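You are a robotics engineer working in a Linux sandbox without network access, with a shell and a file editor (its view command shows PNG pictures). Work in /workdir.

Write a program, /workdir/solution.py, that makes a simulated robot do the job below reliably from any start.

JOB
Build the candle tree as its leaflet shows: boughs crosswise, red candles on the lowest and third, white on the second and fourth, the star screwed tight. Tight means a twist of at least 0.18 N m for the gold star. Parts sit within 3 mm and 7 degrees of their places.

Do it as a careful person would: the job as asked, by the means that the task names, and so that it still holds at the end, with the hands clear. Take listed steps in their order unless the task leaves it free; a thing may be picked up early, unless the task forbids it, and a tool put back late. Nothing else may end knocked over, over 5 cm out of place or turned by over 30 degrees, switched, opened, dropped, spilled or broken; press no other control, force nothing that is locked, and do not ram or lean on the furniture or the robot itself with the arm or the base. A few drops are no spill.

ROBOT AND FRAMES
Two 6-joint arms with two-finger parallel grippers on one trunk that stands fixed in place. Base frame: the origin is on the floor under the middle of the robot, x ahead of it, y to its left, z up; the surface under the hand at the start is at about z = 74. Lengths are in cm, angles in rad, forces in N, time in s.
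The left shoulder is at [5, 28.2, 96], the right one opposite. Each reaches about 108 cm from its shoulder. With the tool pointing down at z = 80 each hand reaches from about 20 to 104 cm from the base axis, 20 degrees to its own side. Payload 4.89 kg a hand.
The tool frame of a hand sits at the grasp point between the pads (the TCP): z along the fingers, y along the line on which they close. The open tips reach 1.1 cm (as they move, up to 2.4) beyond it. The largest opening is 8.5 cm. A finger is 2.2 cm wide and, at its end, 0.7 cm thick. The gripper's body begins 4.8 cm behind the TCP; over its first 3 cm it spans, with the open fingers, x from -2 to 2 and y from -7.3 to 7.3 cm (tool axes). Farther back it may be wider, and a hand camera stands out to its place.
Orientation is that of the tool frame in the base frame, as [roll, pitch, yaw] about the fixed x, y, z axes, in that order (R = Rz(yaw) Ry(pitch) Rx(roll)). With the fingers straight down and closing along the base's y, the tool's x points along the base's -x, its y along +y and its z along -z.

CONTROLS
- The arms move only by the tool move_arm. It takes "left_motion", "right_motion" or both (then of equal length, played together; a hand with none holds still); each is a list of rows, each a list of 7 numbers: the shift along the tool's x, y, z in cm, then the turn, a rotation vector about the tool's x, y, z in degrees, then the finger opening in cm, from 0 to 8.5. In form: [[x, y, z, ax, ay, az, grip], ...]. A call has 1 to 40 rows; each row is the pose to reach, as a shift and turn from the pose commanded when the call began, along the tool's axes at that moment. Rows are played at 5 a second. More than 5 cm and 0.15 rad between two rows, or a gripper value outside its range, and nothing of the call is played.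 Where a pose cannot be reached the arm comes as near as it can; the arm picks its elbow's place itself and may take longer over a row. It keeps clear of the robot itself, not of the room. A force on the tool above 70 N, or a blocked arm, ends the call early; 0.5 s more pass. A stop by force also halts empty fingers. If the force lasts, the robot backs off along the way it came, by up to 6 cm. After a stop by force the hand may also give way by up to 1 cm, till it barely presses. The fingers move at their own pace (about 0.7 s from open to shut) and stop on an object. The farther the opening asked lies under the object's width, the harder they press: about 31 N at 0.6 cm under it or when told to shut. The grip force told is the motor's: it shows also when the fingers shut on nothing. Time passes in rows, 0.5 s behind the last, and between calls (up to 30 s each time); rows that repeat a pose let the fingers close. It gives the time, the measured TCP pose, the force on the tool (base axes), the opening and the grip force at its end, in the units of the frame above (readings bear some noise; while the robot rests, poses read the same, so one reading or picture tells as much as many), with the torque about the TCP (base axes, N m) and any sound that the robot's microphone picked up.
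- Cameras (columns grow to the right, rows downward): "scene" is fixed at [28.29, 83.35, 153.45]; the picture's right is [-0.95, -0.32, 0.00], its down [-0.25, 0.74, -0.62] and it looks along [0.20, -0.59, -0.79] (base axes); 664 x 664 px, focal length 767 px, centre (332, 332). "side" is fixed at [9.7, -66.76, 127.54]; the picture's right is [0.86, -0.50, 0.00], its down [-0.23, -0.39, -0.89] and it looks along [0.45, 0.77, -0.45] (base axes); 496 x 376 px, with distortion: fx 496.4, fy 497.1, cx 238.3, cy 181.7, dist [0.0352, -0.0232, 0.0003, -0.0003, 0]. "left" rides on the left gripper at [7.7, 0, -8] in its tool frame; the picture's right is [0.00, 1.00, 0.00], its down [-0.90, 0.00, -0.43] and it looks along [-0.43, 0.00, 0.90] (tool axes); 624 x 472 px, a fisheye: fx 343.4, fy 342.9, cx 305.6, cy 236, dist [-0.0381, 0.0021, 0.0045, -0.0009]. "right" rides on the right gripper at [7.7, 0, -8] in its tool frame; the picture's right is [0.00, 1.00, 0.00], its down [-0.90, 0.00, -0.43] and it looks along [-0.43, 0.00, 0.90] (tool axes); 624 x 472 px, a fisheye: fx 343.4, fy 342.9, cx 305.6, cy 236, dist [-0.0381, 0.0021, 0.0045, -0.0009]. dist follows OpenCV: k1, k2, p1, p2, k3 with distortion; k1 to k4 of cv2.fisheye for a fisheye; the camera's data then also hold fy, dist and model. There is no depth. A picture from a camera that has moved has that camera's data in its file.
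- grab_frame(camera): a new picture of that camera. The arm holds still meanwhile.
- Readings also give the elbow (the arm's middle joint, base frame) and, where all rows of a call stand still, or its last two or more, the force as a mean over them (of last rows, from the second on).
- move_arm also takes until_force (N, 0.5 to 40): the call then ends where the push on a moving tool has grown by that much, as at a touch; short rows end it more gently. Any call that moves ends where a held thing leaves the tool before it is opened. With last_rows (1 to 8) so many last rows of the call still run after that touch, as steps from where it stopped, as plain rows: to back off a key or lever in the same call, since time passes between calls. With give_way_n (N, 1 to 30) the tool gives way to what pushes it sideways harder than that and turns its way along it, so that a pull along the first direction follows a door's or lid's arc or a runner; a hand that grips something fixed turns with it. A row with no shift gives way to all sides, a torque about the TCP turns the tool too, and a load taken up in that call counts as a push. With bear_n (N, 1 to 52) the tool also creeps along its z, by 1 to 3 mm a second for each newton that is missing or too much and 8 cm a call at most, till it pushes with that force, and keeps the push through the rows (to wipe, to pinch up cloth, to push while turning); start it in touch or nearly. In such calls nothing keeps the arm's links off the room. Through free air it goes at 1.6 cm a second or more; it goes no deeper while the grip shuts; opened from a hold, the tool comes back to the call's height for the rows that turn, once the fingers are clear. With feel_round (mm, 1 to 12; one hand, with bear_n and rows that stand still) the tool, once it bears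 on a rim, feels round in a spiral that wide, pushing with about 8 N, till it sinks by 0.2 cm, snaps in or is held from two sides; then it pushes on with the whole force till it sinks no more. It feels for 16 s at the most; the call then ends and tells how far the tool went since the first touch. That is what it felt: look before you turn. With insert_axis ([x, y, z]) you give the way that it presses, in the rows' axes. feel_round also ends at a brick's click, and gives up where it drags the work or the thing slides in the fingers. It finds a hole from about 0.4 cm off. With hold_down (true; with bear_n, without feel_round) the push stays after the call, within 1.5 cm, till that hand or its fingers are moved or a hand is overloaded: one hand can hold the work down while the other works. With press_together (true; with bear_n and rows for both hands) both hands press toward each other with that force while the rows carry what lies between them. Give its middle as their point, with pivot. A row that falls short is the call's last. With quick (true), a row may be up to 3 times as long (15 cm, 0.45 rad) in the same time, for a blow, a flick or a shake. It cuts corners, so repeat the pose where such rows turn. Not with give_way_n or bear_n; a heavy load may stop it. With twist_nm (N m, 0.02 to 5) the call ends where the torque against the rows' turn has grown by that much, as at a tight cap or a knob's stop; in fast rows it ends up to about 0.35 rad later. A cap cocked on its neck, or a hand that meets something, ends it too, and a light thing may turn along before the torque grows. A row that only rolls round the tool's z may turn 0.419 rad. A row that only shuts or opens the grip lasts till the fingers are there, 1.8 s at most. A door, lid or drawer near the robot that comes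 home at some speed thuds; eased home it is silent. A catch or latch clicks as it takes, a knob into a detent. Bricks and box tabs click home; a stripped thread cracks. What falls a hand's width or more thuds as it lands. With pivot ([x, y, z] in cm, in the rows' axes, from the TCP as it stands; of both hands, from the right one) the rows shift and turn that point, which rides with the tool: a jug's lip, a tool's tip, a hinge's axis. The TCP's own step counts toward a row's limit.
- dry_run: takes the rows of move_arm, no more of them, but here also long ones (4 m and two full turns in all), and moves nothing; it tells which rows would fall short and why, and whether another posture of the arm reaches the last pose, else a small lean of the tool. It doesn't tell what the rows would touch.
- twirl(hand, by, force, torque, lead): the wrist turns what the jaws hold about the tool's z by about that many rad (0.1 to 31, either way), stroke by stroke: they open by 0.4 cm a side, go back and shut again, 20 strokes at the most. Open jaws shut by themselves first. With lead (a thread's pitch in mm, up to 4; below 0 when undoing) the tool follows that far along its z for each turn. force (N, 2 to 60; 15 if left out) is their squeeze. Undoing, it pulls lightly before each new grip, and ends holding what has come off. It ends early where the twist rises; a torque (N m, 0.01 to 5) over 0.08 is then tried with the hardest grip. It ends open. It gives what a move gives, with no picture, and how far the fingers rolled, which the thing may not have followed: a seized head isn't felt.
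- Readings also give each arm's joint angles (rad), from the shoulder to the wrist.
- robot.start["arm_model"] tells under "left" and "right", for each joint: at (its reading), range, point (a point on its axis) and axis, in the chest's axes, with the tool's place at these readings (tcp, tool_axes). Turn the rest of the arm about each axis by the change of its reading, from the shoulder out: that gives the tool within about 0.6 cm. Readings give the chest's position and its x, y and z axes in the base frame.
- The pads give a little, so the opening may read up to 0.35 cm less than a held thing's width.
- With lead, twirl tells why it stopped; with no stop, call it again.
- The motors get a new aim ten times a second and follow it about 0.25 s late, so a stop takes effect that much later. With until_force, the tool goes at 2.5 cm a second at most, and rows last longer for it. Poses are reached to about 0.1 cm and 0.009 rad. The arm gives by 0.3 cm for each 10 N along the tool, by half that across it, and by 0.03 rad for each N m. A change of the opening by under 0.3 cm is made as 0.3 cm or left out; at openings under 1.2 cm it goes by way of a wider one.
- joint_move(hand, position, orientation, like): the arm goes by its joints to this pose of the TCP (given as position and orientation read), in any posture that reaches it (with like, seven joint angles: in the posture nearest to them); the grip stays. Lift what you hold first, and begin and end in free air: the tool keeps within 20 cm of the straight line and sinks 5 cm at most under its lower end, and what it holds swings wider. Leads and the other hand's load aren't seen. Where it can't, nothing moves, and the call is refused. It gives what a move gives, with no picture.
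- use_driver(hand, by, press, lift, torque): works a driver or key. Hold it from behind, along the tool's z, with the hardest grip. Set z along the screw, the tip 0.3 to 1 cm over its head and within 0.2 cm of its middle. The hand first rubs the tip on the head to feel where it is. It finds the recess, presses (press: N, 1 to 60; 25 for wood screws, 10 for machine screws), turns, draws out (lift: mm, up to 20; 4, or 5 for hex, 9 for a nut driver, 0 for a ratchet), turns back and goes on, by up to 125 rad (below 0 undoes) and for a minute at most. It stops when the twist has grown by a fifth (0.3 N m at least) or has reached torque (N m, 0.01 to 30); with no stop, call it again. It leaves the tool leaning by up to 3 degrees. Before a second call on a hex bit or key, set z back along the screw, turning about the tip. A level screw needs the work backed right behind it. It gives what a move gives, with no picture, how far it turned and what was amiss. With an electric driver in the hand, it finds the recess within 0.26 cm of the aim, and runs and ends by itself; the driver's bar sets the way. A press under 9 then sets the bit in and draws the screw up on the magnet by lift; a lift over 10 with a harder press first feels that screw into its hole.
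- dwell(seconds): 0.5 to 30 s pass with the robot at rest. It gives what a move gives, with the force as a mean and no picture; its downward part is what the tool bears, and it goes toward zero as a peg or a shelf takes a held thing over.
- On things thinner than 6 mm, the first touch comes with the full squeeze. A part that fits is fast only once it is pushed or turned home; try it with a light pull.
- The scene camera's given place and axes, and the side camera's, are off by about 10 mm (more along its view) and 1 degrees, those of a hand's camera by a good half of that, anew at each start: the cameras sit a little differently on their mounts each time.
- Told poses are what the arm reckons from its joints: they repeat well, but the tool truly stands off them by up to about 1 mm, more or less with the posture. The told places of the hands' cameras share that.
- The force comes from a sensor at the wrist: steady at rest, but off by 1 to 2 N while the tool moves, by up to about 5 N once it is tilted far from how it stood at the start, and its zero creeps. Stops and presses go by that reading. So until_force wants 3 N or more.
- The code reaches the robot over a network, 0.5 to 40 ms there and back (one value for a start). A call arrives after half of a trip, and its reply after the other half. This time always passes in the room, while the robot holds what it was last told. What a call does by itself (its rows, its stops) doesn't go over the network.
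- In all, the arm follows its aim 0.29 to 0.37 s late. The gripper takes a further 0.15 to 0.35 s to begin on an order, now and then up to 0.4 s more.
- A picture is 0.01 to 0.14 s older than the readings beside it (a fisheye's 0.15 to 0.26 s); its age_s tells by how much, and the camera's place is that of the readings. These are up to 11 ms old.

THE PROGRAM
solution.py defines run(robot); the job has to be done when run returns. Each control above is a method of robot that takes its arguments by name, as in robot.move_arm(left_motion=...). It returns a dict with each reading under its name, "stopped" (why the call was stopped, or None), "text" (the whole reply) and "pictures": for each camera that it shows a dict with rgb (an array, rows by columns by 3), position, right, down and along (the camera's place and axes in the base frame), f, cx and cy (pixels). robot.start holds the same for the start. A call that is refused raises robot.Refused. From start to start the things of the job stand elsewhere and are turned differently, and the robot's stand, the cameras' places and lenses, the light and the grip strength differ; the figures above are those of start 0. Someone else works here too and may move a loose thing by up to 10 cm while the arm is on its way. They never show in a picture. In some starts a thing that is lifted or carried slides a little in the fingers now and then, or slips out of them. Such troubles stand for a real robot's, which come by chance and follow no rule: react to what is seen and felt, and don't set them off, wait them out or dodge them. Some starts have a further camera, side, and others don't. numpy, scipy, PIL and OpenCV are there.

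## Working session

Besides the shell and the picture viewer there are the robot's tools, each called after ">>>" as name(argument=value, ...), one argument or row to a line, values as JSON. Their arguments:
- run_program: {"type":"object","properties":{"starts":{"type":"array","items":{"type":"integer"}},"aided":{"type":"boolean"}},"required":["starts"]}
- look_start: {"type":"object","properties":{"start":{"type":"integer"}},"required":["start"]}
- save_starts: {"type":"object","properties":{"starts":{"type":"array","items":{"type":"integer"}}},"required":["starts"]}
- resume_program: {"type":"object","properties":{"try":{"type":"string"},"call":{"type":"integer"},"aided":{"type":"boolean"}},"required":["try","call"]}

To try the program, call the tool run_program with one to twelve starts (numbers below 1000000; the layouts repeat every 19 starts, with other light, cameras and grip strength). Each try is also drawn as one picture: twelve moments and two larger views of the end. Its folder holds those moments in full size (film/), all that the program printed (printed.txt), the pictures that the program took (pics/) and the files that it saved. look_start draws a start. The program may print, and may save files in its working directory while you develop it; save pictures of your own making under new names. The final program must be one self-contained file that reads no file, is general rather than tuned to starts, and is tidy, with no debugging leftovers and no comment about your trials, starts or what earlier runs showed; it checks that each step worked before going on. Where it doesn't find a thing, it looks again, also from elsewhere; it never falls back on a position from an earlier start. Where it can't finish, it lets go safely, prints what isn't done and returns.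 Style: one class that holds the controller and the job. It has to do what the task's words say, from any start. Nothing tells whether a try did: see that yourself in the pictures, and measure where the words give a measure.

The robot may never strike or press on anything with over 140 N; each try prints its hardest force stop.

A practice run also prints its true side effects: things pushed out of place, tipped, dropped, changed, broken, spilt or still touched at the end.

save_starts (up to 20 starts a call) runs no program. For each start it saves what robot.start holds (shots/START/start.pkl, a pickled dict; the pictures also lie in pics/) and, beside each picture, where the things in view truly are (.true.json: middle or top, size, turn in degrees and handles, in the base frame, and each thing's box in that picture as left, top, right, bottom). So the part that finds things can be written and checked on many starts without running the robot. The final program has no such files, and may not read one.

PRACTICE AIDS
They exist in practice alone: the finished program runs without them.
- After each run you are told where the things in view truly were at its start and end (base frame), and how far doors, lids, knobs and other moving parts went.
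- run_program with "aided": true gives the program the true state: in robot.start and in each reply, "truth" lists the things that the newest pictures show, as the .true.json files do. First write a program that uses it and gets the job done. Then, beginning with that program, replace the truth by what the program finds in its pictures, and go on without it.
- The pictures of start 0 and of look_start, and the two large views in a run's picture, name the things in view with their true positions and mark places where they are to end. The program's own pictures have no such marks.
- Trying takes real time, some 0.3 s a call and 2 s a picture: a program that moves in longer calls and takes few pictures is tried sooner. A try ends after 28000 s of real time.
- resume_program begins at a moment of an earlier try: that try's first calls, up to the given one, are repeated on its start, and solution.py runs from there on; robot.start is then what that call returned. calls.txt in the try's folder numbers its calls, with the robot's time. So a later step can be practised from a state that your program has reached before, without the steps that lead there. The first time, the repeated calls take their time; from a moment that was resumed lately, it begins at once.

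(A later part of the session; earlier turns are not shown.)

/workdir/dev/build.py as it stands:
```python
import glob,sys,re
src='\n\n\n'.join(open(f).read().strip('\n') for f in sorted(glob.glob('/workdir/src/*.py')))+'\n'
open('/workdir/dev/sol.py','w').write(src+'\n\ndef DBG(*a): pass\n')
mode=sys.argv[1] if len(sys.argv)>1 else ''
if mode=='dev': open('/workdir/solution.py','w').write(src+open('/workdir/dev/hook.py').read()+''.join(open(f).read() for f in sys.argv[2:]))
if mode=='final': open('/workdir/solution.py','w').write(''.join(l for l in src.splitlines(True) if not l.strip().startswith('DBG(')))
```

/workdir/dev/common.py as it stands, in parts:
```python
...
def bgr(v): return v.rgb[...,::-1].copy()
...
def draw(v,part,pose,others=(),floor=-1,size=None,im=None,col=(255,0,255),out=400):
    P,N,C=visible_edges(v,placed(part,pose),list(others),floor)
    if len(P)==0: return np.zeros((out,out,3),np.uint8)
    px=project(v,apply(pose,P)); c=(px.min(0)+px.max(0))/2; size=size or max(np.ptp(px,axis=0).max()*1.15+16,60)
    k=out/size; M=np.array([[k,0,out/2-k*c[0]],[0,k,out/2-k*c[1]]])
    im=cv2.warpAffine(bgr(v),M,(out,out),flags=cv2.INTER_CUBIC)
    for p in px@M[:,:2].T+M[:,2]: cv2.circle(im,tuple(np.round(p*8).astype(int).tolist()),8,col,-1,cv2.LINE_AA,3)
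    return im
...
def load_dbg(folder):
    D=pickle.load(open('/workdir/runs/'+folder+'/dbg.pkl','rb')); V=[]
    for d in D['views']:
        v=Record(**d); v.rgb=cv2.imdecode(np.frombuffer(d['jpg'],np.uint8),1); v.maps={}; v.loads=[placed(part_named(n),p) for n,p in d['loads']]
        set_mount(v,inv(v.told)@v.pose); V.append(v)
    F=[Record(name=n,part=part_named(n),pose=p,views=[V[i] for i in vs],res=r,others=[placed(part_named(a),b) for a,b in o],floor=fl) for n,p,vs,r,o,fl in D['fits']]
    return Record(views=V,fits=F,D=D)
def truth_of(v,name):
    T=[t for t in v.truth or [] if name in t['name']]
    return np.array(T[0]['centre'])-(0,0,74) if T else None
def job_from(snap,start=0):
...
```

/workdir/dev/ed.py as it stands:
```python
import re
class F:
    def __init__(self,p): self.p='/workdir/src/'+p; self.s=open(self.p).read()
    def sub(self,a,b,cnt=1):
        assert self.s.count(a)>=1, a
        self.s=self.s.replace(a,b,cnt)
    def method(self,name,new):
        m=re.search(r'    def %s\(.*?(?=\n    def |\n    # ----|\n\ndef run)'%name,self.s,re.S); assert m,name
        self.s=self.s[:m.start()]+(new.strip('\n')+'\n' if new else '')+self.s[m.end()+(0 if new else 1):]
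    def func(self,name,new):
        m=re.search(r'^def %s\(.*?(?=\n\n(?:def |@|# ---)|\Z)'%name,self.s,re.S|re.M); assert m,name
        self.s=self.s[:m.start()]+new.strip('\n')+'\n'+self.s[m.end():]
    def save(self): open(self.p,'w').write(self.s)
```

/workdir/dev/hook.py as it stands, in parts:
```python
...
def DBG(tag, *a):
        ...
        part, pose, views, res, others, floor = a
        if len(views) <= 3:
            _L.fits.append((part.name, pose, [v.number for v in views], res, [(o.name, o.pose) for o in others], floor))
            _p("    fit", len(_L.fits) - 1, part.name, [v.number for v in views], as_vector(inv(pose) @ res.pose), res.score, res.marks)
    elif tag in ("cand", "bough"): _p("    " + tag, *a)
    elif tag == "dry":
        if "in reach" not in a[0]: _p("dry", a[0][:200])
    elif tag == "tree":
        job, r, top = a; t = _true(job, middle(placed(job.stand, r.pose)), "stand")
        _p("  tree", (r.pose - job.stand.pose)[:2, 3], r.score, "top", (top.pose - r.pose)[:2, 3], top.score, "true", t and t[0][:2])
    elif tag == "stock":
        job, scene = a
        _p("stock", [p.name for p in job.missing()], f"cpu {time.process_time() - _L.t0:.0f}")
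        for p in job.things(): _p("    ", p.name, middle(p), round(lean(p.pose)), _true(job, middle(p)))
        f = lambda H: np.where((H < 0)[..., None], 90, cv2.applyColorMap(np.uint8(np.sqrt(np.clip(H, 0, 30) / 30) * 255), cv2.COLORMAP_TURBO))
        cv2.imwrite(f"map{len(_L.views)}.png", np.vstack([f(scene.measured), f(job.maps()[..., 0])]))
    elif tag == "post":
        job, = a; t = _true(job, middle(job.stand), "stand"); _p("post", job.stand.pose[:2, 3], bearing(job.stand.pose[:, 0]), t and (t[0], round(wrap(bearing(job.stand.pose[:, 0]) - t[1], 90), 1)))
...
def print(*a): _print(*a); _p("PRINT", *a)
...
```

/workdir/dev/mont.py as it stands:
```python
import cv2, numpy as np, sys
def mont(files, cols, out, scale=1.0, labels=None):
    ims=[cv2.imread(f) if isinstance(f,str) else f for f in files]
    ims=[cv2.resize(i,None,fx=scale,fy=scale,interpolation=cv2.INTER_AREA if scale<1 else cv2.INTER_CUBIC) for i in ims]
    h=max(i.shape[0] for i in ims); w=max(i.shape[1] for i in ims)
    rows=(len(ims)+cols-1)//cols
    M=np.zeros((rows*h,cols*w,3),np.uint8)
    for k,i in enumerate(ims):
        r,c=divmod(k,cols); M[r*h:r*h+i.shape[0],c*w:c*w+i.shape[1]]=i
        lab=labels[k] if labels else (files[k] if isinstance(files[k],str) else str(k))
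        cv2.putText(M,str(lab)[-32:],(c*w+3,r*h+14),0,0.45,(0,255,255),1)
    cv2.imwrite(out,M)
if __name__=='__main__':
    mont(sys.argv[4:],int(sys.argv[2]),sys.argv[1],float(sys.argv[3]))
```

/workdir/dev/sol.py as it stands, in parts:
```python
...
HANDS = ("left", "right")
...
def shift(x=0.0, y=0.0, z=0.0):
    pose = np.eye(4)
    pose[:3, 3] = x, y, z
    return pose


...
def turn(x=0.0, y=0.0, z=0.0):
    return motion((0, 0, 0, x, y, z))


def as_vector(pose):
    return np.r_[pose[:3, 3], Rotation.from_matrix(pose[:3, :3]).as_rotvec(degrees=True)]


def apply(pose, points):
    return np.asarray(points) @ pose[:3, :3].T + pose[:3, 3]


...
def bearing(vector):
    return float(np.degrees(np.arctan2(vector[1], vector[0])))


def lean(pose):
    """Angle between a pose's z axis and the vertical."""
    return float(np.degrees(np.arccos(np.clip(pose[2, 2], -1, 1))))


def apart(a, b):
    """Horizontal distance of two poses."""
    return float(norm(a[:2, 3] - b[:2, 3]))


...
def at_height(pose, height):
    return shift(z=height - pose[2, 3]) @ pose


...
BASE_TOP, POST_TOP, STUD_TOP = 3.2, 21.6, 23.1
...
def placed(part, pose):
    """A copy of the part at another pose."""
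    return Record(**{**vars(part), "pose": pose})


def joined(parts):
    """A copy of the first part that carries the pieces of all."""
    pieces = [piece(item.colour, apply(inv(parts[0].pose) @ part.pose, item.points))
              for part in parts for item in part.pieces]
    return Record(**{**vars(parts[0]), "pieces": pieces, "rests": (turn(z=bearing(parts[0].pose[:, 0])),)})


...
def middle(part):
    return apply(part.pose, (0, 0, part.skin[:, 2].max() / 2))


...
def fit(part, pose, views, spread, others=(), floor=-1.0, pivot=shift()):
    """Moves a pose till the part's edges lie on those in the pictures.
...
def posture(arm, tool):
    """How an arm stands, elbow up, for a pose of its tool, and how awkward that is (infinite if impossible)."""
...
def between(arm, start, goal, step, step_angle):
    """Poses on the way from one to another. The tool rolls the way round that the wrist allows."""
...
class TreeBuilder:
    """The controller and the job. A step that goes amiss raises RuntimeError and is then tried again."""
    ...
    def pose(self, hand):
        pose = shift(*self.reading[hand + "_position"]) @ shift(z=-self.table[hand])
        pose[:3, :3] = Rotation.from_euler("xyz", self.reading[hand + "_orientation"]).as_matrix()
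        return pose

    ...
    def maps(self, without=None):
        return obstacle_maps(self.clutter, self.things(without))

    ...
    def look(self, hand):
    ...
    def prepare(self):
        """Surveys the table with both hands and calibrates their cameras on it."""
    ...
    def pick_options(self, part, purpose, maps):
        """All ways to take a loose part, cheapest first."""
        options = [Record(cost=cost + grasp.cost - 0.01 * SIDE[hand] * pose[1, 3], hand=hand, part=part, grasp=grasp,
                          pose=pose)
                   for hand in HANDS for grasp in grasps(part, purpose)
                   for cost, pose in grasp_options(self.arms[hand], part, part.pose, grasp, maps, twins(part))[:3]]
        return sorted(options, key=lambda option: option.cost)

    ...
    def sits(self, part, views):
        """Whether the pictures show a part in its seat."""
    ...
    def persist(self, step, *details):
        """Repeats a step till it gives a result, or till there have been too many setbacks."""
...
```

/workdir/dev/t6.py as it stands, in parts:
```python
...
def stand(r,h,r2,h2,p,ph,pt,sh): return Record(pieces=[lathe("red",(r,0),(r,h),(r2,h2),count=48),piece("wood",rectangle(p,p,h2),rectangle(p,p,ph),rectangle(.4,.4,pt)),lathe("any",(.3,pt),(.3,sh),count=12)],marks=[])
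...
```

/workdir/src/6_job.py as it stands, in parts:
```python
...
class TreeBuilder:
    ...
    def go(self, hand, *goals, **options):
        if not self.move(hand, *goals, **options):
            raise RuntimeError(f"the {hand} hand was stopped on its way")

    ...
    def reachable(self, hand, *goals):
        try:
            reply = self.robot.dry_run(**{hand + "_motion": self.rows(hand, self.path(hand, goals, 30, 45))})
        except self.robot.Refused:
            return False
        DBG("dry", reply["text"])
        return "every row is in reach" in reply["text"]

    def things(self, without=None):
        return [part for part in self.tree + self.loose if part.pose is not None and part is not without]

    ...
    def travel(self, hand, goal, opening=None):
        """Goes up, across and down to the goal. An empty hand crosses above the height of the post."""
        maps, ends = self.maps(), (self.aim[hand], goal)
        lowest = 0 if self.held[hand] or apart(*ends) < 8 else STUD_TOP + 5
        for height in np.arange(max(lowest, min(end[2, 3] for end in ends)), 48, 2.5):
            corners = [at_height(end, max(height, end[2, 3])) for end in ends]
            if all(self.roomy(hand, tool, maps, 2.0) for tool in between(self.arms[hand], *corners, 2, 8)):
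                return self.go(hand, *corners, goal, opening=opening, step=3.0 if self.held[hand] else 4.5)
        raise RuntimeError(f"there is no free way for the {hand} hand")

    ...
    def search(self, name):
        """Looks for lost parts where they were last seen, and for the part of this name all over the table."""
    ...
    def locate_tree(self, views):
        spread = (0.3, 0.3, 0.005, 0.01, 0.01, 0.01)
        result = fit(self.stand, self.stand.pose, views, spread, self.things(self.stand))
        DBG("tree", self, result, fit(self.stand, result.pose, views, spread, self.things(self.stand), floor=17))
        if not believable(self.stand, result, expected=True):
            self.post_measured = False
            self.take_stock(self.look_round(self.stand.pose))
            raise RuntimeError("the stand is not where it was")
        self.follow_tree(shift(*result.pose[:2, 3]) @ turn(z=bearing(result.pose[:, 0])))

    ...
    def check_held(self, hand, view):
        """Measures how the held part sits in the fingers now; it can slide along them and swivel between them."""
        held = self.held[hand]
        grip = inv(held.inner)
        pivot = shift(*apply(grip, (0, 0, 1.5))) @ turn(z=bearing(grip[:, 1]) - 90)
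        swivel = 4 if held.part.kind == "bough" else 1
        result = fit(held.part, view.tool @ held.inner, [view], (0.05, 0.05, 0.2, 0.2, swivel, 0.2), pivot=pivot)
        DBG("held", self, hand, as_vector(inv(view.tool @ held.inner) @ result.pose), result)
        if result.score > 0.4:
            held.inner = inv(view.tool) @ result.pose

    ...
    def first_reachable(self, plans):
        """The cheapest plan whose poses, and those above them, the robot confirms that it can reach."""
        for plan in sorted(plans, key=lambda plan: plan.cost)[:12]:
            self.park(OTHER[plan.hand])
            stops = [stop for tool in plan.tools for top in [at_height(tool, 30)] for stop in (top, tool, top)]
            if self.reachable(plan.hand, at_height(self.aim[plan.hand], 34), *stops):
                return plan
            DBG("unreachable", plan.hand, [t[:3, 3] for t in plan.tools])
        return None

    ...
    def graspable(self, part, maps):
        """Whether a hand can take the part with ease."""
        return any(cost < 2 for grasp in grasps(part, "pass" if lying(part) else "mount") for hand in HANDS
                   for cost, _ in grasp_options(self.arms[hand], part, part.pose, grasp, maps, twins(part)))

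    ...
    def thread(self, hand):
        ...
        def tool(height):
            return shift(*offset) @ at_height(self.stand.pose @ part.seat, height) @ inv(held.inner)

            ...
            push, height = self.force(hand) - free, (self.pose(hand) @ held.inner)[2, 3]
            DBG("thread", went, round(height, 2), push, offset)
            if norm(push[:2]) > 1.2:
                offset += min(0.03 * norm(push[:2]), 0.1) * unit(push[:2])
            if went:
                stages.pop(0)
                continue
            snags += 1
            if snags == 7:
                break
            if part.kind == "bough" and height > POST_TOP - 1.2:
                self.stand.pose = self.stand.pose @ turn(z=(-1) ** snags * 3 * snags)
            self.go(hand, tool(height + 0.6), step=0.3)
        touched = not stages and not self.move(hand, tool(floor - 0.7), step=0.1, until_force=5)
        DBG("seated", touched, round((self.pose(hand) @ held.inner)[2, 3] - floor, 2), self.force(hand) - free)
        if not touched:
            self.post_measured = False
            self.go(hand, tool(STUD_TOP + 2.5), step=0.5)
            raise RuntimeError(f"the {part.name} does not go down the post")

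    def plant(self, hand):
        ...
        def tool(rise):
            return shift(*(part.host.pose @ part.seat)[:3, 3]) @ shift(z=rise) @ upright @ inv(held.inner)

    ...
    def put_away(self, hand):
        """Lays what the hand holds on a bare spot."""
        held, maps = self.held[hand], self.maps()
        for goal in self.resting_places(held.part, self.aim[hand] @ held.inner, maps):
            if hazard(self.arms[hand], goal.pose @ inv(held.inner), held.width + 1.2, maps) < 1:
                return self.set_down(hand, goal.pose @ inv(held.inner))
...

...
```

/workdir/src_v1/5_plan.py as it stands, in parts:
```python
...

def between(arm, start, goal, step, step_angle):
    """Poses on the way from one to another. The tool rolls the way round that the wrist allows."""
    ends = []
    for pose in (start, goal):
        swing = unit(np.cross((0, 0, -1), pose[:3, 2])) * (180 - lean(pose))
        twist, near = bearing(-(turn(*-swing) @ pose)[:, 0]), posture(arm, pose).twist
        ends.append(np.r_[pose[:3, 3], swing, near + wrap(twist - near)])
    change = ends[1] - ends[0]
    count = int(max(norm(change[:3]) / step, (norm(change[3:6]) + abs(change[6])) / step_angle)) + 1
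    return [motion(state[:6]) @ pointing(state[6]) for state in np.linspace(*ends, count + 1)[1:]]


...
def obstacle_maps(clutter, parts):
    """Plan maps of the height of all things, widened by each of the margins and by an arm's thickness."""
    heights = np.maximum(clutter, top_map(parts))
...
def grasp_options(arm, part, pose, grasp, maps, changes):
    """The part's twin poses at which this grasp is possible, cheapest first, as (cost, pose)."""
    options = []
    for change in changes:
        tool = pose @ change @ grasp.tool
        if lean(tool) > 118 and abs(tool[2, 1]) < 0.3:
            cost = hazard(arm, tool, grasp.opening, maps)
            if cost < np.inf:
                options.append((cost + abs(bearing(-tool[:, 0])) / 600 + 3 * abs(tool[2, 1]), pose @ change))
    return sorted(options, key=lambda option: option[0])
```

View /workdir/dev/o.png

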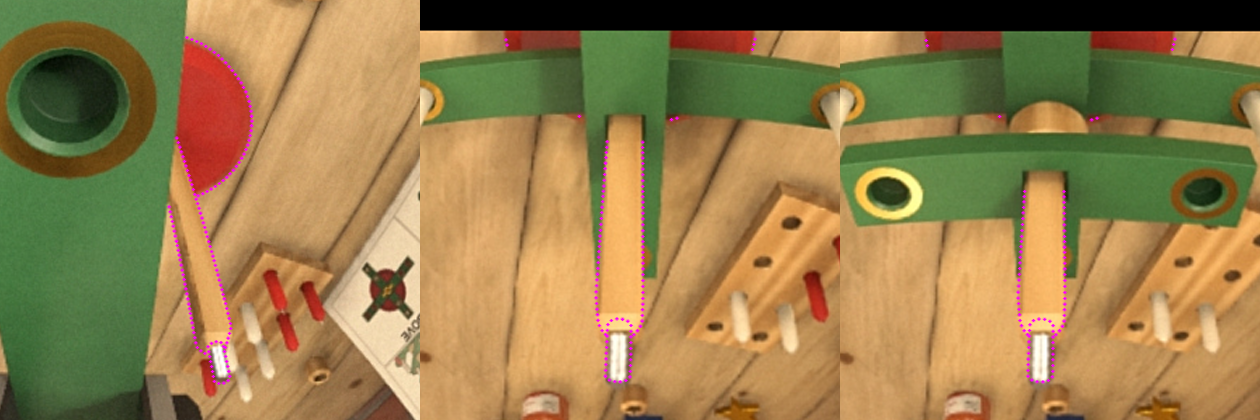

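```bash
cd /workdir && cat > dev/a2.py <<'EOF'
from common import *
J=job_from('011_start0/snap2_152.pkl')
M=J.robot.start['arm_model']['right']; print(np.degrees(M['range']).round().tolist())
def fk(q):
    T=np.eye(4)
    for k in range(7):
        T=T@shift(*M['point'][k])@turn(*(np.array(M['axis'][k])*np.degrees(q[k]-M['at'][k])))@shift(*-np.array(M['point'][k]))
    E=shift(*M['tcp']); E[:3,:3]=np.transpose(M['tool_axes']); return shift(z=22)@T@E
q=np.array(M['at']); arm=J.arms['right']
p=[q_ for q_ in J.loose if q_.name=='10 cm bough'][0]; o=J.pick_options(p,'shift',J.maps(p))[0]; t=o.pose@o.grasp.tool
path=between(arm,fk(q),J.aim['right'],5,10)+J.path('right',[at_height(t,30),t],5,10)
for i,T in enumerate(path):
    r=least_squares(lambda x: as_vector(inv(T)@fk(np.insert(x,2,0))),np.delete(q,2)); q=np.insert(r.x,2,0)
    if i%6==0 or i==len(path)-1: print(T[:3,3],np.degrees(q).round(),round(r.cost,3),round(posture(arm,T).twist))
L=load_dbg('011_start0')
for f in L.fits:
    v=f.views[0]
    if f.name=='stand' and f.floor<0 and v.loads and v.loads[0].kind!='candle':
        tree=[placed(f.part,f.pose)]+[o for o in f.others if o.pose[2,3]>3]
        t0=time.time(); r=fit(joined(tree),f.pose,f.views,(0.3,0.3,.005,.01,.01,.01))
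        print(len(tree),f.res.pose[:2,3]-truth_of(v,'stand')[:2],r.pose[:2,3]-truth_of(v,'stand')[:2],round(r.score,2),round(time.time()-t0,1),end=' | ')
print()
for f in L.fits:
    v=f.views[0]
    if v.loads and f.name==v.loads[0].name and f.part.kind!='bough':
        grip=inv(f.pose)@v.tool; pivot=shift(*apply(grip,(0,0,1.5)))@turn(z=bearing(grip[:,1])-90)
        r=fit(f.part,f.pose,[v],(0.05,0.05,0.2,0.2,5,0.2),pivot=pivot)
        T=[t for t in v.truth if norm(np.array(t['centre'])-(0,0,74)-middle(placed(f.part,r.pose)))<1]
        print(f.name[:5],T and T[0]['tilt'],round(lean(r.pose),1),round(r.score,2),end=' | ')
EOF
python dev/a2.py
```

```text
[[-170.0, 170.0], [-95.0, 112.0], [0.0, 0.0], [2.0, 164.0], [-66.0, 273.0], [-170.0, 170.0], [-175.0, 175.0]]
[ 46.82 -34.    36.19] [ -8. -13.   0. 108.  94.  90.  -8.] 0.0 0
[ 44.44 -37.55  36.91] [-13. -16.   0. 108.  89.  91. -39.] 0.0 26
[ 45.36 -16.64  34.73] [ 16.  -1.   0.  97.  88.  89. -62.] 0.0 78
[46.27  4.27 32.54] [ 34.  22.   0.  72.  81.  84. -97.] 0.0 131
[47.18 25.18 30.36] [  45.   61.    0.    9.   53.   79. -139.] 0.0 184
[47.34 28.66  7.42] [  47.   98.    0.  -34.   47.   78. -146.] 0.0 193
[47.34 28.66  2.9 ] [  47.  103.    0.  -37.   49.   78. -146.] 0.0 193
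1 [-0.02  0.17] [-0.02  0.17] 0.8 0.0 | 2 [0.03 0.17] [0.02 0.18] 0.84 0.1 | 5 [-0.03  0.08] [-0.02  0.09] 0.88 0.1 | 6 [-0.07  0.09] [-0.    0.08] 0.88 0.1 | 9 [0.02 0.1 ] [0.03 0.11] 0.89 0.1 | 10 [-0.04  0.5 ] [0.06 0.04] 0.9 0.1 | 10 [0.03 0.03] [0.02 0.06] 0.96 0.1 | 10 [-0.04  0.45] [0.06 0.  ] 0.9 0.1 | 10 [0.01 0.03] [-0.01  0.05] 0.96 0.1 | 10 [0.05 0.02] [ 0.05 -0.03] 0.91 0.1 | 10 [0.02 0.06] [-0.    0.08] 0.96 0.1 | 10 [0.15 0.01] [-0.01  0.03] 0.91 0.1 | 13 [0.04 0.09] [-0.03  0.05] 0.87 0.1 | 14 [-0.01  0.47] [0.1  0.03] 0.89 0.1 | 14 [0.05 0.06] [0.05 0.09] 0.93 0.1 | 14 [-0.    0.12] [-0.04  0.02] 0.8 0.1 | 
bead 1 0.8 0.93 | red c 1 0.8 0.92 | red c 1 0.9 0.97 | bead [] 1.0 0.91 | white 1 0.7 0.95 | white 1 0.6 0.89 | bead 0 0.3 0.9 | bead 6 5.0 0.88 | bead 10 5.9 0.83 | bead 9 5.0 0.91 | red c 0 0.2 0.93 | red c 1 0.6 0.94 | bead 0 0.2 0.84 | bead 11 0.5 0.81 | white 0 0.9 0.94 | white 1 0.7 0.96 | 
```

```bash
cd /workdir && python - <<'EOF'
import sys; sys.path.insert(0,'/workdir/dev')
from ed import F
f=F('5_plan.py')
f.sub('''def between(arm''','''def raised(arm, tool, height):
    """The tool's pose raised to a height, or as far as the arm reaches."""
    poses = (at_height(tool, z) for z in np.arange(height, tool[2, 3], -2))
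    return next((pose for pose in poses if posture(arm, pose).strain < np.inf), tool)


def between(arm''')
f.sub('''                options.append((cost + abs(bearing''','''                cost += min(posture(arm, at_height(tool, STUD_TOP + 8)).strain, 3)
                options.append((cost + abs(bearing''')
f.save()
f=F('6_job.py')
f.sub("corners = [at_height(end, max(height, end[2, 3])) for end in ends]","corners = [raised(self.arms[hand], end, height) for end in ends]")
f.sub('''            stops = [stop for tool in plan.tools for top in [at_height(tool, 30)] for stop in (top, tool, top)]
            if self.reachable(plan.hand, at_height(self.aim[plan.hand], 34), *stops):''','''            tools = [self.aim[plan.hand]] + plan.tools
            stops = [raised(self.arms[plan.hand], tool, height) for tool in tools for height in (30, 0, 30)]
            if self.reachable(plan.hand, *stops[2:]):''')
f.sub('''        result = fit(self.stand, self.stand.pose, views, spread, self.things(self.stand))
        DBG("tree", self, result, fit(self.stand, result.pose, views, spread, self.things(self.stand), floor=17))
''','''        result = fit(joined(self.tree), self.stand.pose, views, spread)
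        DBG("tree", self, result)
''')
f.sub('''        spread = (0.3, 0.3, 0.005, 0.01, 0.01, 0.01)
        result = fit(joined(self.tree), self.stand.pose, views, spread)''','''        result = fit(joined(self.tree), self.stand.pose, views, (0.3, 0.3, 0.005, 0.01, 0.01, 0.01))''')
f.sub('''        swivel = 4 if held.part.kind == "bough" else 1
''','')
f.sub("0.2, 0.2, swivel, 0.2)","0.2, 0.2, 3, 0.2)")
f.sub('''            if part.kind == "bough" and height > POST_TOP - 1.2:
                self.stand.pose = self.stand.pose @ turn(z=(-1) ** snags * 3 * snags)
''','''            if part.kind == "bough" and height > POST_TOP - 1.2:
                self.stand.pose = self.stand.pose @ turn(z=(-1) ** snags * 4 * snags)
''')
f.sub("if snags == 7:","if snags == 5:")
f.sub('''            self.go(hand, tool(STUD_TOP + 2.5), step=0.5)
''','''            self.go(hand, tool(STUD_TOP + 2.5), step=0.5)
            self.put_away(hand)  # it may have swivelled in the fingers
''')
f.save()
s=open('/workdir/dev/hook.py').read()
s=s.replace('job, r, top = a;','job, r = a;').replace('''"top", (top.pose - r.pose)[:2, 3], top.score, ''','')
open('/workdir/dev/hook.py','w').write(s)
EOF
cat > dev/rep.py <<'EOF'
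import sys,glob,re,numpy as np
def nums(l): return [float(x) for x in re.findall(r'-?\d+\.?\d*',l)]
for d in sorted(sum([glob.glob(f'/workdir/runs/{a}*') for a in sys.argv[1:]],[])):
    try: L=open(d+'/log.txt').read().replace('array','').splitlines()
    except OSError: print(d,'no log'); continue
    out=[]; low={}; last=''; n=0; cur=''; tw=[]
    def lo(k,v): low[k]=min(low.get(k,9),v)
    for l in L:
        w=l.split()
        if not w: continue
        if w[0]=='ADDED': n+=1; last=l[l.rfind(' t '):]
        elif w[0]=='plan':
            cur=' '.join(w[1:3]); m=re.search(r"', (-?[\d.]+),",l)
            if not m or float(m.group(1))>3.2: out.append(f'#{n} '+l[:l.find(', [')][:50])
        elif w[0] in('PRINT','aside','HEARD','moved'): out.append(f'#{n} '+l[:110].replace('PRINT Trying again: ','!'))
        elif w[0]=='stock' and not l.startswith('stock []'): out.append(f'#{n} '+l[:80])
        elif w[0]=='dry': out.append(f'#{n} dry')
        elif l.startswith('thread False'): out.append(f'#{n} snag {w[2]}')
        elif w[0]=='thread': lo('push',-np.hypot(*nums(l)[1:3]).round(1))
        elif w[0]=='seated' and abs(nums(l)[0])>0.15: out.append(f'#{n} '+l[:20])
        elif w[0]=='planted' and nums(l)[5]>0.4: out.append(f'#{n} rise {nums(l)[5]}')
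        elif w[0]=='locate': lo('loc.'+(w[1] if 'bough' not in l else 'bough'),nums(l)[-3]); lo('newest',nums(l)[-1])
        elif w[0]=='tree':
            x=nums(l); lo('tree',x[2])
            if len(x)>3: lo('treeerr',-np.hypot(*x[3:5]).round(2))
        elif w[0]=='bough': lo('bough',nums(l)[-2])
        elif w[0]=='held':
            x=nums(l); lo('held',x[6])
            if max(map(abs,x[:3]))>0.2 or max(map(abs,x[3:6]))>2: out.append(f'#{n} slid {x[:6]}')
        elif w[0]=='pass': lo('pass',nums(l)[-1])
        elif w[0]=='sits':
            x=nums(l)[-8:]; lo('sits',x[6])
            if max(map(abs,x[:3]))>0.22 or max(map(abs,x[3:5]))>3 or x[6]<0.6: out.append(f'#{n} '+l[:75])
        elif l.startswith('star down'): out.append(f'star {nums(l)[3]}')
        elif w[0]=='twist': tw.append(nums(l)[0])
    ded=[]
    for o in out:
        if ded and ded[-1][0]==o: ded[-1][1]+=1
        else: ded.append([o,1])
    print('==',d.split('/')[-1],n,last,'twist',len(tw),tw[-3:]); print('  ',' '.join(f'{k}={abs(v)}' for k,v in low.items()))
    print('  ',re.sub(' +',' ','; '.join(o+(f' x{c}' if c>1 else '') for o,c in ded[:30])))
EOF
python dev/rep.py 011; python dev/resume.py runs/011_start0/snap1_127.pkl; cat > dev/a3.py <<'EOF'
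from common import *
J=job_from('011_start0/snap1_127.pkl')
p=[q for q in J.loose if q.name=='10 cm bough'][0]
print(J.graspable(p,obstacle_maps(J.clutter,J.tree)),[(o.hand,round(o.cost,2)) for o in J.pick_options(p,'shift',J.maps(p))])
EOF
python dev/a3.py; python dev/build.py dev
```

```text
False [('right', np.float64(5.92)), ('right', np.float64(6.22))]Traceback (most recent call last):
  File "/workdir/dev/rep.py", line 26, in <module>
    elif w[0]=='bough': lo('bough',nums(l)[-2])
                                   ~~~~~~~^^^^
IndexError: list index out of range
```

```bash
cd /workdir && sed -i "s/        if not w: continue/        if not w or ' = ' in l: continue/" dev/rep.py && python dev/rep.py 011 | cut -c1-700; cat > dev/x2.py <<'EOF'

def _build(self):
    self.prepare()
    self.persist(self.add, "star", self.stand, shift(z=21.7))
    self.persist(self.tighten)
    self.sits(self.tree[-1], [self.look(h) for h in HANDS if apart(self.aim[h], self.stand.pose) < 3])
TreeBuilder.build = _build
EOF
python dev/build.py dev dev/x2.py
```

```text
== 011_start0 16  t 1126 cpu 78 twist 0 []
   tree=0.79 treeerr=0.43 loc.star=0.54 newest=0.53 loc.bough=0.92 held=0.76 push=4.9 sits=0.0 loc.bead=0.72 loc.red=0.89 bough=0.89 loc.white=0.71
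   #0 aside star [ 74. -32. 1.15] 3.48; #2 dry x8; #3 dry x8; #4 dry x8; #5 dry x8; #6 dry x8; #7 dry x8; #8 dry x8; #9 dry x8; #9 snag 21.55; #9 snag 21.57; #9 snag 21.56; #9 snag 21.35; #9 snag 21.20; #9 snag 21.03; #9 snag 19.69; #9 seated False 7.89 [ ; #9 !the bead does not go down the post.; #9 snag 21.32; #9 snag 21.25; #9 snag 21.06; #9 snag 20.40; #9 snag 20.37; #9 snag 20.34; #9 snag 20.35; #9 seated False 8.55 [ ; #9 !the bead does not go down the post.; #9 snag 20.20 x2; #9 snag 20.21; #9 snag 20.19
```

>>> run_program(
  starts=[1,2,3,4],
  aided=true,
)

```text
start 1: the program ran to its end; ended at 352 s after 168 calls; force stops 0; side effects: none; picture: runs/012_start1/film.png
truly, at the start (base frame, cm): red tree stand middle [45.4, 18.3, 85.5], turned 96.0 degrees; longest green bough middle [47.0, 49.3, 74.6], turned 5.0 degrees; red candle middle [58.2, 0.8, 77.3], turned 90.0 degrees; red candle middle [62.7, -3.7, 77.3], turned 90.0 degrees; wooden bead middle [52.0, -13.5, 75.2], turned 12.0 degrees; long green bough middle [44.2, 62.2, 74.6], turned 168.0 degrees; white candle middle [58.2, -8.2, 77.3], turned 90.0 degrees; white candle middle [62.7, -12.7, 77.3], turned 90.0 degrees; wooden bead middle [43.7, -0.4, 75.2], turned -51.0 degrees; middle green bough middle [61.2, 27.5, 74.6], turned -68.0 degrees; red candle middle [58.2, -12.7, 77.3], turned 90.0 degrees; red candle middle [62.7, 0.8, 77.3], turned 90.0 degrees; wooden bead middle [43.1, 5.6, 75.2], turned -6.0 degrees; short green bough middle [50.1, 55.3, 74.6], turned 0.0 degrees; white candle middle [58.2, -3.7, 77.3], turned 90.0 degrees; white candle middle [62.7, -8.2, 77.3], turned 90.0 degrees
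truly, at the end (base frame, cm): red tree stand middle [45.7, 18.3, 85.5], turned 91.0 degrees; longest green bough middle [47.0, 49.3, 74.6], turned 5.0 degrees; red candle middle [58.2, 0.8, 77.3], turned 90.0 degrees; red candle middle [62.7, -3.7, 77.3], turned 90.0 degrees; wooden bead middle [52.0, -13.5, 75.2], turned 12.0 degrees; long green bough middle [44.2, 62.2, 74.6], turned 168.0 degrees; white candle middle [58.2, -8.2, 77.3], turned 90.0 degrees; white candle middle [62.7, -12.7, 77.3], turned 90.0 degrees; wooden bead middle [43.7, -0.4, 75.2], turned -51.0 degrees; middle green bough middle [61.2, 27.5, 74.6], turned -68.0 degrees; red candle middle [58.2, -12.7, 77.3], turned 90.0 degrees; red candle middle [62.7, 0.8, 77.3], turned 90.0 degrees; wooden bead middle [43.1, 5.6, 75.2], turned -6.0 degrees; short green bough middle [50.1, 55.3, 74.6], turned 0.0 degrees; white candle middle [58.2, -3.7, 77.3], turned 90.0 degrees; white candle middle [62.7, -8.2, 77.3], turned 90.0 degrees

start 2: the program ran to its end; ended at 367 s after 196 calls; force stops 0; side effects: tr star is still touched; picture: runs/012_start2/film.png
truly, at the start (base frame, cm): red tree stand middle [46.0, 18.0, 85.5], turned -168.0 degrees; longest green bough middle [45.4, 46.7, 74.6], turned 9.0 degrees; red candle middle [58.4, -5.8, 77.3], turned 82.0 degrees; red candle middle [62.2, -10.9, 77.3], turned 82.0 degrees; wooden bead middle [56.9, 1.2, 75.2], turned 28.0 degrees; long green bough middle [48.0, 54.8, 74.6], turned -2.0 degrees; white candle middle [57.1, -14.7, 77.3], turned 82.0 degrees; white candle middle [61.0, -19.8, 77.3], turned 82.0 degrees; wooden bead middle [45.8, 5.5, 75.2], turned 53.0 degrees; middle green bough middle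 [50.6, 39.0, 74.6], turned -3.0 degrees; red candle middle [56.5, -19.2, 77.3], turned 82.0 degrees; red candle middle [62.9, -6.4, 77.3], turned 82.0 degrees; wooden bead middle [51.0, -28.8, 75.2], turned -136.0 degrees; short green bough middle [46.2, 31.8, 74.6], turned 175.0 degrees; white candle middle [57.8, -10.2, 77.3], turned 82.0 degrees; white candle middle [61.6, -15.3, 77.3], turned 82.0 degrees
truly, at the end (base frame, cm): red tree stand middle [46.2, 17.7, 85.6], turned 96.0 degrees; longest green bough middle [45.4, 46.7, 74.6], turned 9.0 degrees; red candle middle [58.4, -5.8, 77.3], turned 82.0 degrees; red candle middle [62.2, -10.9, 77.3], turned 82.0 degrees; wooden bead middle [56.9, 1.2, 75.2], turned 28.0 degrees; long green bough middle [48.0, 54.8, 74.6], turned -2.0 degrees; white candle middle [57.1, -14.7, 77.3], turned 82.0 degrees; white candle middle [61.0, -19.8, 77.3], turned 82.0 degrees; wooden bead middle [45.8, 5.5, 75.2], turned 53.0 degrees; middle green bough middle [50.6, 39.0, 74.6], turned -3.0 degrees; red candle middle [56.5, -19.2, 77.3], turned 82.0 degrees; red candle middle [62.9, -6.4, 77.3], turned 82.0 degrees; wooden bead middle [51.0, -28.8, 75.2], turned -136.0 degrees; short green bough middle [46.2, 31.8, 74.6], turned 175.0 degrees; white candle middle [57.8, -10.2, 77.3], turned 82.0 degrees; white candle middle [61.6, -15.3, 77.3], turned 82.0 degrees
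Trying again: the fingers missed the star.
Trying again: the fingers missed the star.
Trying again: the fingers missed the star.
Trying again: the fingers missed the star.
Trying again: the fingers missed the star.
Trying again: the fingers missed the star.
Traceback (most recent call last):
  File "solution.py", line 1637, in run
    try: _run(_Counted(robot))
         ~~~~^^^^^^^^^^^^^^^^^
  File "solution.py", line 1572, in run
    TreeBuilder(robot).build()
    ~~~~~~~~~~~~~~~~~~~~~~~~^^
  File "solution.py", line 1650, in _build
    self.persist(self.tighten)
    ~~~~~~~~~~~~^^^^^^^^^^^^^^
  File "solution.py", line 1540, in persist
    result = step(*details)
  File "solution.py", line 1461, in tighten
    self.close(hand, placed(star, self.aim[hand] @ inv(grasp.tool)), grasp)
    ~~~~~~~~~~^^^^^^^^^^^^^^^^^^^^^^^^^^^^^^^^^^^^^^^^^^^^^^^^^^^^^^^^^^^^^
  File "solution.py", line 1174, in close
    raise RuntimeError(f"the fingers missed the {part.name}")
RuntimeError: the fingers missed the star

start 3: the program ran to its end; ended at 360 s after 170 calls; force stops 0; side effects: none; picture: runs/012_start3/film.png
truly, at the start (base frame, cm): red tree stand middle [51.3, 13.0, 85.5], turned 138.0 degrees; longest green bough middle [54.8, 39.1, 74.6], turned 1.0 degrees; red candle middle [58.6, -10.2, 77.3], turned 90.0 degrees; red candle middle [63.1, -14.7, 77.3], turned 90.0 degrees; wooden bead middle [34.5, 24.4, 75.2], turned 115.0 degrees; long green bough middle [47.9, 50.9, 74.6], turned -1.0 degrees; white candle middle [58.6, -19.2, 77.3], turned 90.0 degrees; white candle middle [63.1, -23.7, 77.3], turned 90.0 degrees; wooden bead middle [50.2, -24.1, 75.2], turned -123.0 degrees; middle green bough middle [49.2, 26.1, 74.6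], turned -1.0 degrees; red candle middle [58.6, -23.7, 77.3], turned 90.0 degrees; red candle middle [63.1, -10.2, 77.3], turned 90.0 degrees; wooden bead middle [44.9, -26.7, 75.2], turned 2.0 degrees; short green bough middle [52.2, 45.1, 74.6], turned 0.0 degrees; white candle middle [58.6, -14.7, 77.3], turned 90.0 degrees; white candle middle [63.1, -19.2, 77.3], turned 90.0 degrees
truly, at the end (base frame, cm): red tree stand middle [51.2, 13.4, 85.5], turned 78.0 degrees; longest green bough middle [54.8, 39.1, 74.6], turned 1.0 degrees; red candle middle [58.6, -10.2, 77.3], turned 90.0 degrees; red candle middle [63.1, -14.7, 77.3], turned 90.0 degrees; wooden bead middle [34.5, 24.4, 75.2], turned 115.0 degrees; long green bough middle [47.9, 50.9, 74.6], turned -1.0 degrees; white candle middle [58.6, -19.2, 77.3], turned 90.0 degrees; white candle middle [63.1, -23.7, 77.3], turned 90.0 degrees; wooden bead middle [50.2, -24.1, 75.2], turned -123.0 degrees; middle green bough middle [49.2, 26.1, 74.6], turned -1.0 degrees; red candle middle [58.6, -23.7, 77.3], turned 90.0 degrees; red candle middle [63.1, -10.2, 77.3], turned 90.0 degrees; wooden bead middle [44.9, -26.7, 75.2], turned 2.0 degrees; short green bough middle [52.2, 45.1, 74.6], turned 0.0 degrees; white candle middle [58.6, -14.7, 77.3], turned 90.0 degrees; white candle middle [63.1, -19.2, 77.3], turned 90.0 degrees

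start 4: the program ran to its end; ended at 354 s after 170 calls; force stops 0; side effects: none; picture: runs/012_start4/film.png
truly, at the start (base frame, cm): red tree stand middle [55.8, 18.0, 85.5], turned -95.0 degrees; longest green bough middle [64.6, 55.3, 74.6], turned -3.0 degrees; red candle middle [55.0, 5.9, 77.3], turned 69.0 degrees; red candle middle [57.7, 0.1, 77.3], turned 69.0 degrees; wooden bead middle [38.6, 4.6, 75.2], turned -167.0 degrees; long green bough middle [43.8, 63.3, 74.6], turned 5.0 degrees; white candle middle [51.9, -2.5, 77.3], turned 69.0 degrees; white candle middle [54.5, -8.3, 77.3], turned 69.0 degrees; wooden bead middle [59.2, -14.9, 75.2], turned -31.0 degrees; middle green bough middle [57.2, 36.4, 74.6], turned 79.0 degrees; red candle middle [50.3, -6.7, 77.3], turned 69.0 degrees; red candle middle [59.2, 4.3, 77.3], turned 69.0 degrees; wooden bead middle [49.0, 35.0, 75.2], turned -145.0 degrees; short green bough middle [64.6, 41.0, 74.6], turned 98.0 degrees; white candle middle [53.4, 1.7, 77.3], turned 69.0 degrees; white candle middle [56.1, -4.1, 77.3], turned 69.0 degrees
truly, at the end (base frame, cm): red tree stand middle [55.7, 18.0, 85.5], turned -102.0 degrees; longest green bough middle [64.6, 55.3, 74.6], turned -3.0 degrees; red candle middle [55.0, 5.9, 77.3], turned 69.0 degrees; red candle middle [57.7, 0.1, 77.3], turned 69.0 degrees; wooden bead middle [38.6, 4.6, 75.2], turned -167.0 degrees; long green bough middle [43.8, 63.3, 74.6], turned 5.0 degrees; white candle middle [51.9, -2.5, 77.3], turned 69.0 degrees; white candle middle [54.5, -8.3, 77.3], turned 69.0 degrees; wooden bead middle [59.2, -14.9, 75.2], turned -31.0 degrees; middle green bough middle [57.2, 36.4, 74.6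], turned 79.0 degrees; red candle middle [50.3, -6.7, 77.3], turned 69.0 degrees; red candle middle [59.2, 4.3, 77.3], turned 69.0 degrees; wooden bead middle [49.0, 35.0, 75.2], turned -145.0 degrees; short green bough middle [64.6, 41.0, 74.6], turned 98.0 degrees; white candle middle [53.4, 1.7, 77.3], turned 69.0 degrees; white candle middle [56.1, -4.1, 77.3], turned 69.0 degrees
```

```bash
cd /workdir; python dev/rep.py 012 | cut -c1-700
```

```text
== 012_start1 1  t 223 cpu 47 twist 9 [-0.01, -0.05, 0.22]
   tree=0.9 treeerr=0.13 loc.star=0.91 newest=0.91 held=0.94 pass=0.61 sits=0.87
   #0 plan star 0 Non; star 22.94; star 23.0; star 22.11; #1 sits star [ 0.03 0.14 0.51 0.09 -0.06 4.47] 0.87 0.00
== 012_start2 1  t 206 cpu 47 twist 7 [0.01, -0.03, -0.04]
   tree=0.57 treeerr=0.16 loc.star=0.62 newest=0.63 held=0.76 pass=0.72
   #0 plan star 0 Non; star 22.13; #1 !the fingers missed the star. x6; #1 PRINT Traceback (most recent call last):
== 012_start3 1  t 208 cpu 48 twist 11 [-0.05, 0.18, 0.25]
   tree=0.92 treeerr=0.05 loc.star=0.83 newest=0.84 held=0.93 pass=0.78 sits=0.31
   #0 plan star 0 Non; star 22.26; #1 sits star [-0.06 -0.14 0.6 -0.82 1.78 -0.45] 0.31 0.00
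== 012_start4 1  t 214 cpu 47 twist 11 [0.21, 0.19, 0.25]
   tree=0.93 treeerr=0.05 loc.star=0.84 newest=0.84 held=0.85 pass=0.61 sits=0.83
   #0 plan star 0 Non; star 22.23
```

```bash
cd /workdir && for s in 1 2 3; do echo == $s; sed 's/array//g' runs/012_start$s/log.txt | grep '^stroke\|^  twist\|^pass\|^held' | cut -c1-92 | tr -s ' ' | sed 's/stopped in row/S/' | awk '/^stroke/{printf "%s",$0; next}{print}' | awk 'NR<=4||NR>=8'; done; grep -A9 '^stroke 6' runs/012_start2/log.txt | cut -c1-130
```

```text
== 1
held [ 0.01 0.05 -0.04 0. -0.89 -0. ] 0.94 true None
pass [-0.02 0.04 0.02 0.27 0.1 0.03] 0.61
pass [ 0.01 -0. 0.09 -0.39 0.23 0.3 ] 0.65
held [-0.06 -0.03 0. -0.36 0.05 0. ] 0.97 true None
stroke 3 [45.54 18.31 27.08] 90.18 [0.3 1.4 4.5] 0.03 None twist -0.03 [-0.9 -1.5 -0.5]
stroke 4 [45.52 18.36 26.92] 90.30 [-0.6 2.5 4. ] 0.04 None twist -0.04 [-0.5 -1.1 -0.3]
stroke 5 [45.49 18.36 26.74] 90.30 [0.7 0.8 1.4] 0.04 None twist -0.03 [-0.9 -2.5 -0.4]
stroke 6 [45.56 18.44 26.69] 90.01 [0.8 2. 4.1] 0.02 None twist -0.01 [-1.2 -1.2 -0.3]
stroke 7 [45.54 18.48 26.52] 90.13 [0.3 2.8 4.3] 0.04 None twist -0.05 [-1. -1.3 0.2]
stroke 8 [45.53 18.25 26.31] -164.10 [-1.3 -1. 0.2] -0.21 S 14 (left hand): t twist 0.22 [-1.1 -1. -0.1]
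== 2
held [ 0.01 -0.07 -0.04 -0.21 1.51 0.04] 0.76 true None
pass [-0.03 0.09 0.02 0.06 -0.86 0.28] 0.72
pass [-0.01 -0.01 0.09 -0.28 -0.23 0.27] 0.73
held [-0.09 0.01 -0.01 0.19 0.08 -0. ] 0.96 true None
stroke 3 [46.29 18.15 27.36] 90.07 [5.4 1.3 3.5] 0.06 None twist -0.05 [-0.1 -0.4 0.2]
stroke 4 [45.73 17.99 27.15] 90.01 [-3.1 -0.2 3.4] 0.01 None twist 0.01 [ 0.4 -0.5 0.6]
stroke 5 [45.87 18.05 27. ] 90.01 [-5.7 0.6 4.6] 0.04 None twist -0.03 [0.1 0.3 0.2]
stroke 6 [46.28 17.96 26.99] 89.90 [ 4.4 -0.7 4.6] 0.04 None twist -0.04 [-0.1 0. 0.5]
== 3
held [ 0.01 0.04 0.01 -0. -0.42 -0. ] 0.93 true None
pass [ 0.02 0.04 0.01 0.09 -0.26 0.19] 0.78
pass [-0.01 -0.02 0.07 0.06 0.35 0.04] 0.78
held [-0.04 -0.01 0.01 -0.11 0.04 0. ] 0.95 true None
stroke 3 [51.42 13.16 27.42] 90.13 [0.8 3.2 2.1] 0.02 None twist -0.03 [-0.4 -0.4 0.6]
stroke 4 [51.36 12.9 27.46] 89.90 [ 4.3 -2.2 3.7] 0.06 None twist -0.06 [-0.2 -1.4 0.7]
stroke 5 [51.16 12.8 27.54] 89.78 [-1.2 -3. 2.8] 0.03 None twist -0.04 [-0.5 -0.2 0.3]
stroke 6 [51.19 12.92 27.75] 89.67 [-3.5 -4.5 5.4] 0.04 None twist -0.05 [-0.5 -0.4 0.5]
stroke 7 [51.32 12.86 27.72] 90.07 [-3. -5. 5.4] 0.03 None twist -0.03 [-0.3 -0.3 0.8]
stroke 8 [51.3 12.89 27.62] 90.07 [-1.5 -4. 2.8] 0.05 None twist -0.05 [-0.1 -0.2 1. ]
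stroke 9 [51.37 13.07 27.36] 90.41 [0.3 0.1 1.7] -0.19 S 31 (left hand): the to twist 0.18 [-0.3 -0.3 0.9]
stroke 10 [51.2 13.03 27.36] -95.91 [0.2 0. 0.7] -0.27 S 3 (left hand): the t twist 0.25 [ 0. -0.2 1.1]
stroke 6 [46.28 17.96 26.99] 89.90 [ 4.4 -0.7  4.6] 0.04 None
    mv l t304 [46.23 18.01 27.03] e [-0.04  0.09  0.01 -0.11 -0.06  0.08] F [-0.1, 0.0, 0.5] w 7.55 
  twist -0.04 [-0.1  0.   0.5]
    mv l t307 [45.97 18.04 27.04] e [-0.    0.08  0.31 -0.66 -0.    0.03] F [2.2, -0.8, 0.1] w 7.55 
    mv l t309 [45.93 18.04 26.78] e [-0.    0.03 -0.07 -0.05 -0.17 -0.21] F [3.4, 0.0, 1.9] w 5.44 
    mv l t310 [45.93 18.04 26.81] e [-0.    0.01 -0.05 -0.04 -0.13 -0.16] F [3.3, -0.2, 3.2] w 5.44 
PRINT Trying again: the fingers missed the star.
    mv l t312 [45.97 18.04 32.04] e [-0.    0.12  0.07 -0.49 -0.23  0.09] F [0.1, -0.4, 0.8] w 7.49 
    look 34
    fit 18 stand [34] [ 0.94 -0.88  0.   -0.   -0.   -0.  ] 0.57 0.00
```

```bash
cd /workdir && cat > dev/a1.py <<'EOF'
from common import *
rows=[]
for s in (1,2,3):
    L=load_dbg(f'012_start{s}'); F=[f for f in L.fits if f.name=='star']; H=[f for f in F if f.views[-1].loads]
    ims=[draw(f.views[-1],f.part,f.res.pose,f.others,out=256) for f in H[1:4]]
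    v=L.views[-1] if s!=2 else [v for v in L.views if v.number>H[3].views[0].number][1]
    ims+=[cv2.resize(bgr(v)[130:386,178:434],(256,256))]
    im=cv2.imread(f'/workdir/runs/012_start{s}/film.png')[600:1000,120:520]; ims+=[cv2.resize(im[30:286,80:336],(256,256))]
    rows.append(np.hstack(ims))
cv2.imwrite('/workdir/dev/o.png',np.vstack(rows))
EOF
python dev/a1.py
```

```text
(no output)
```

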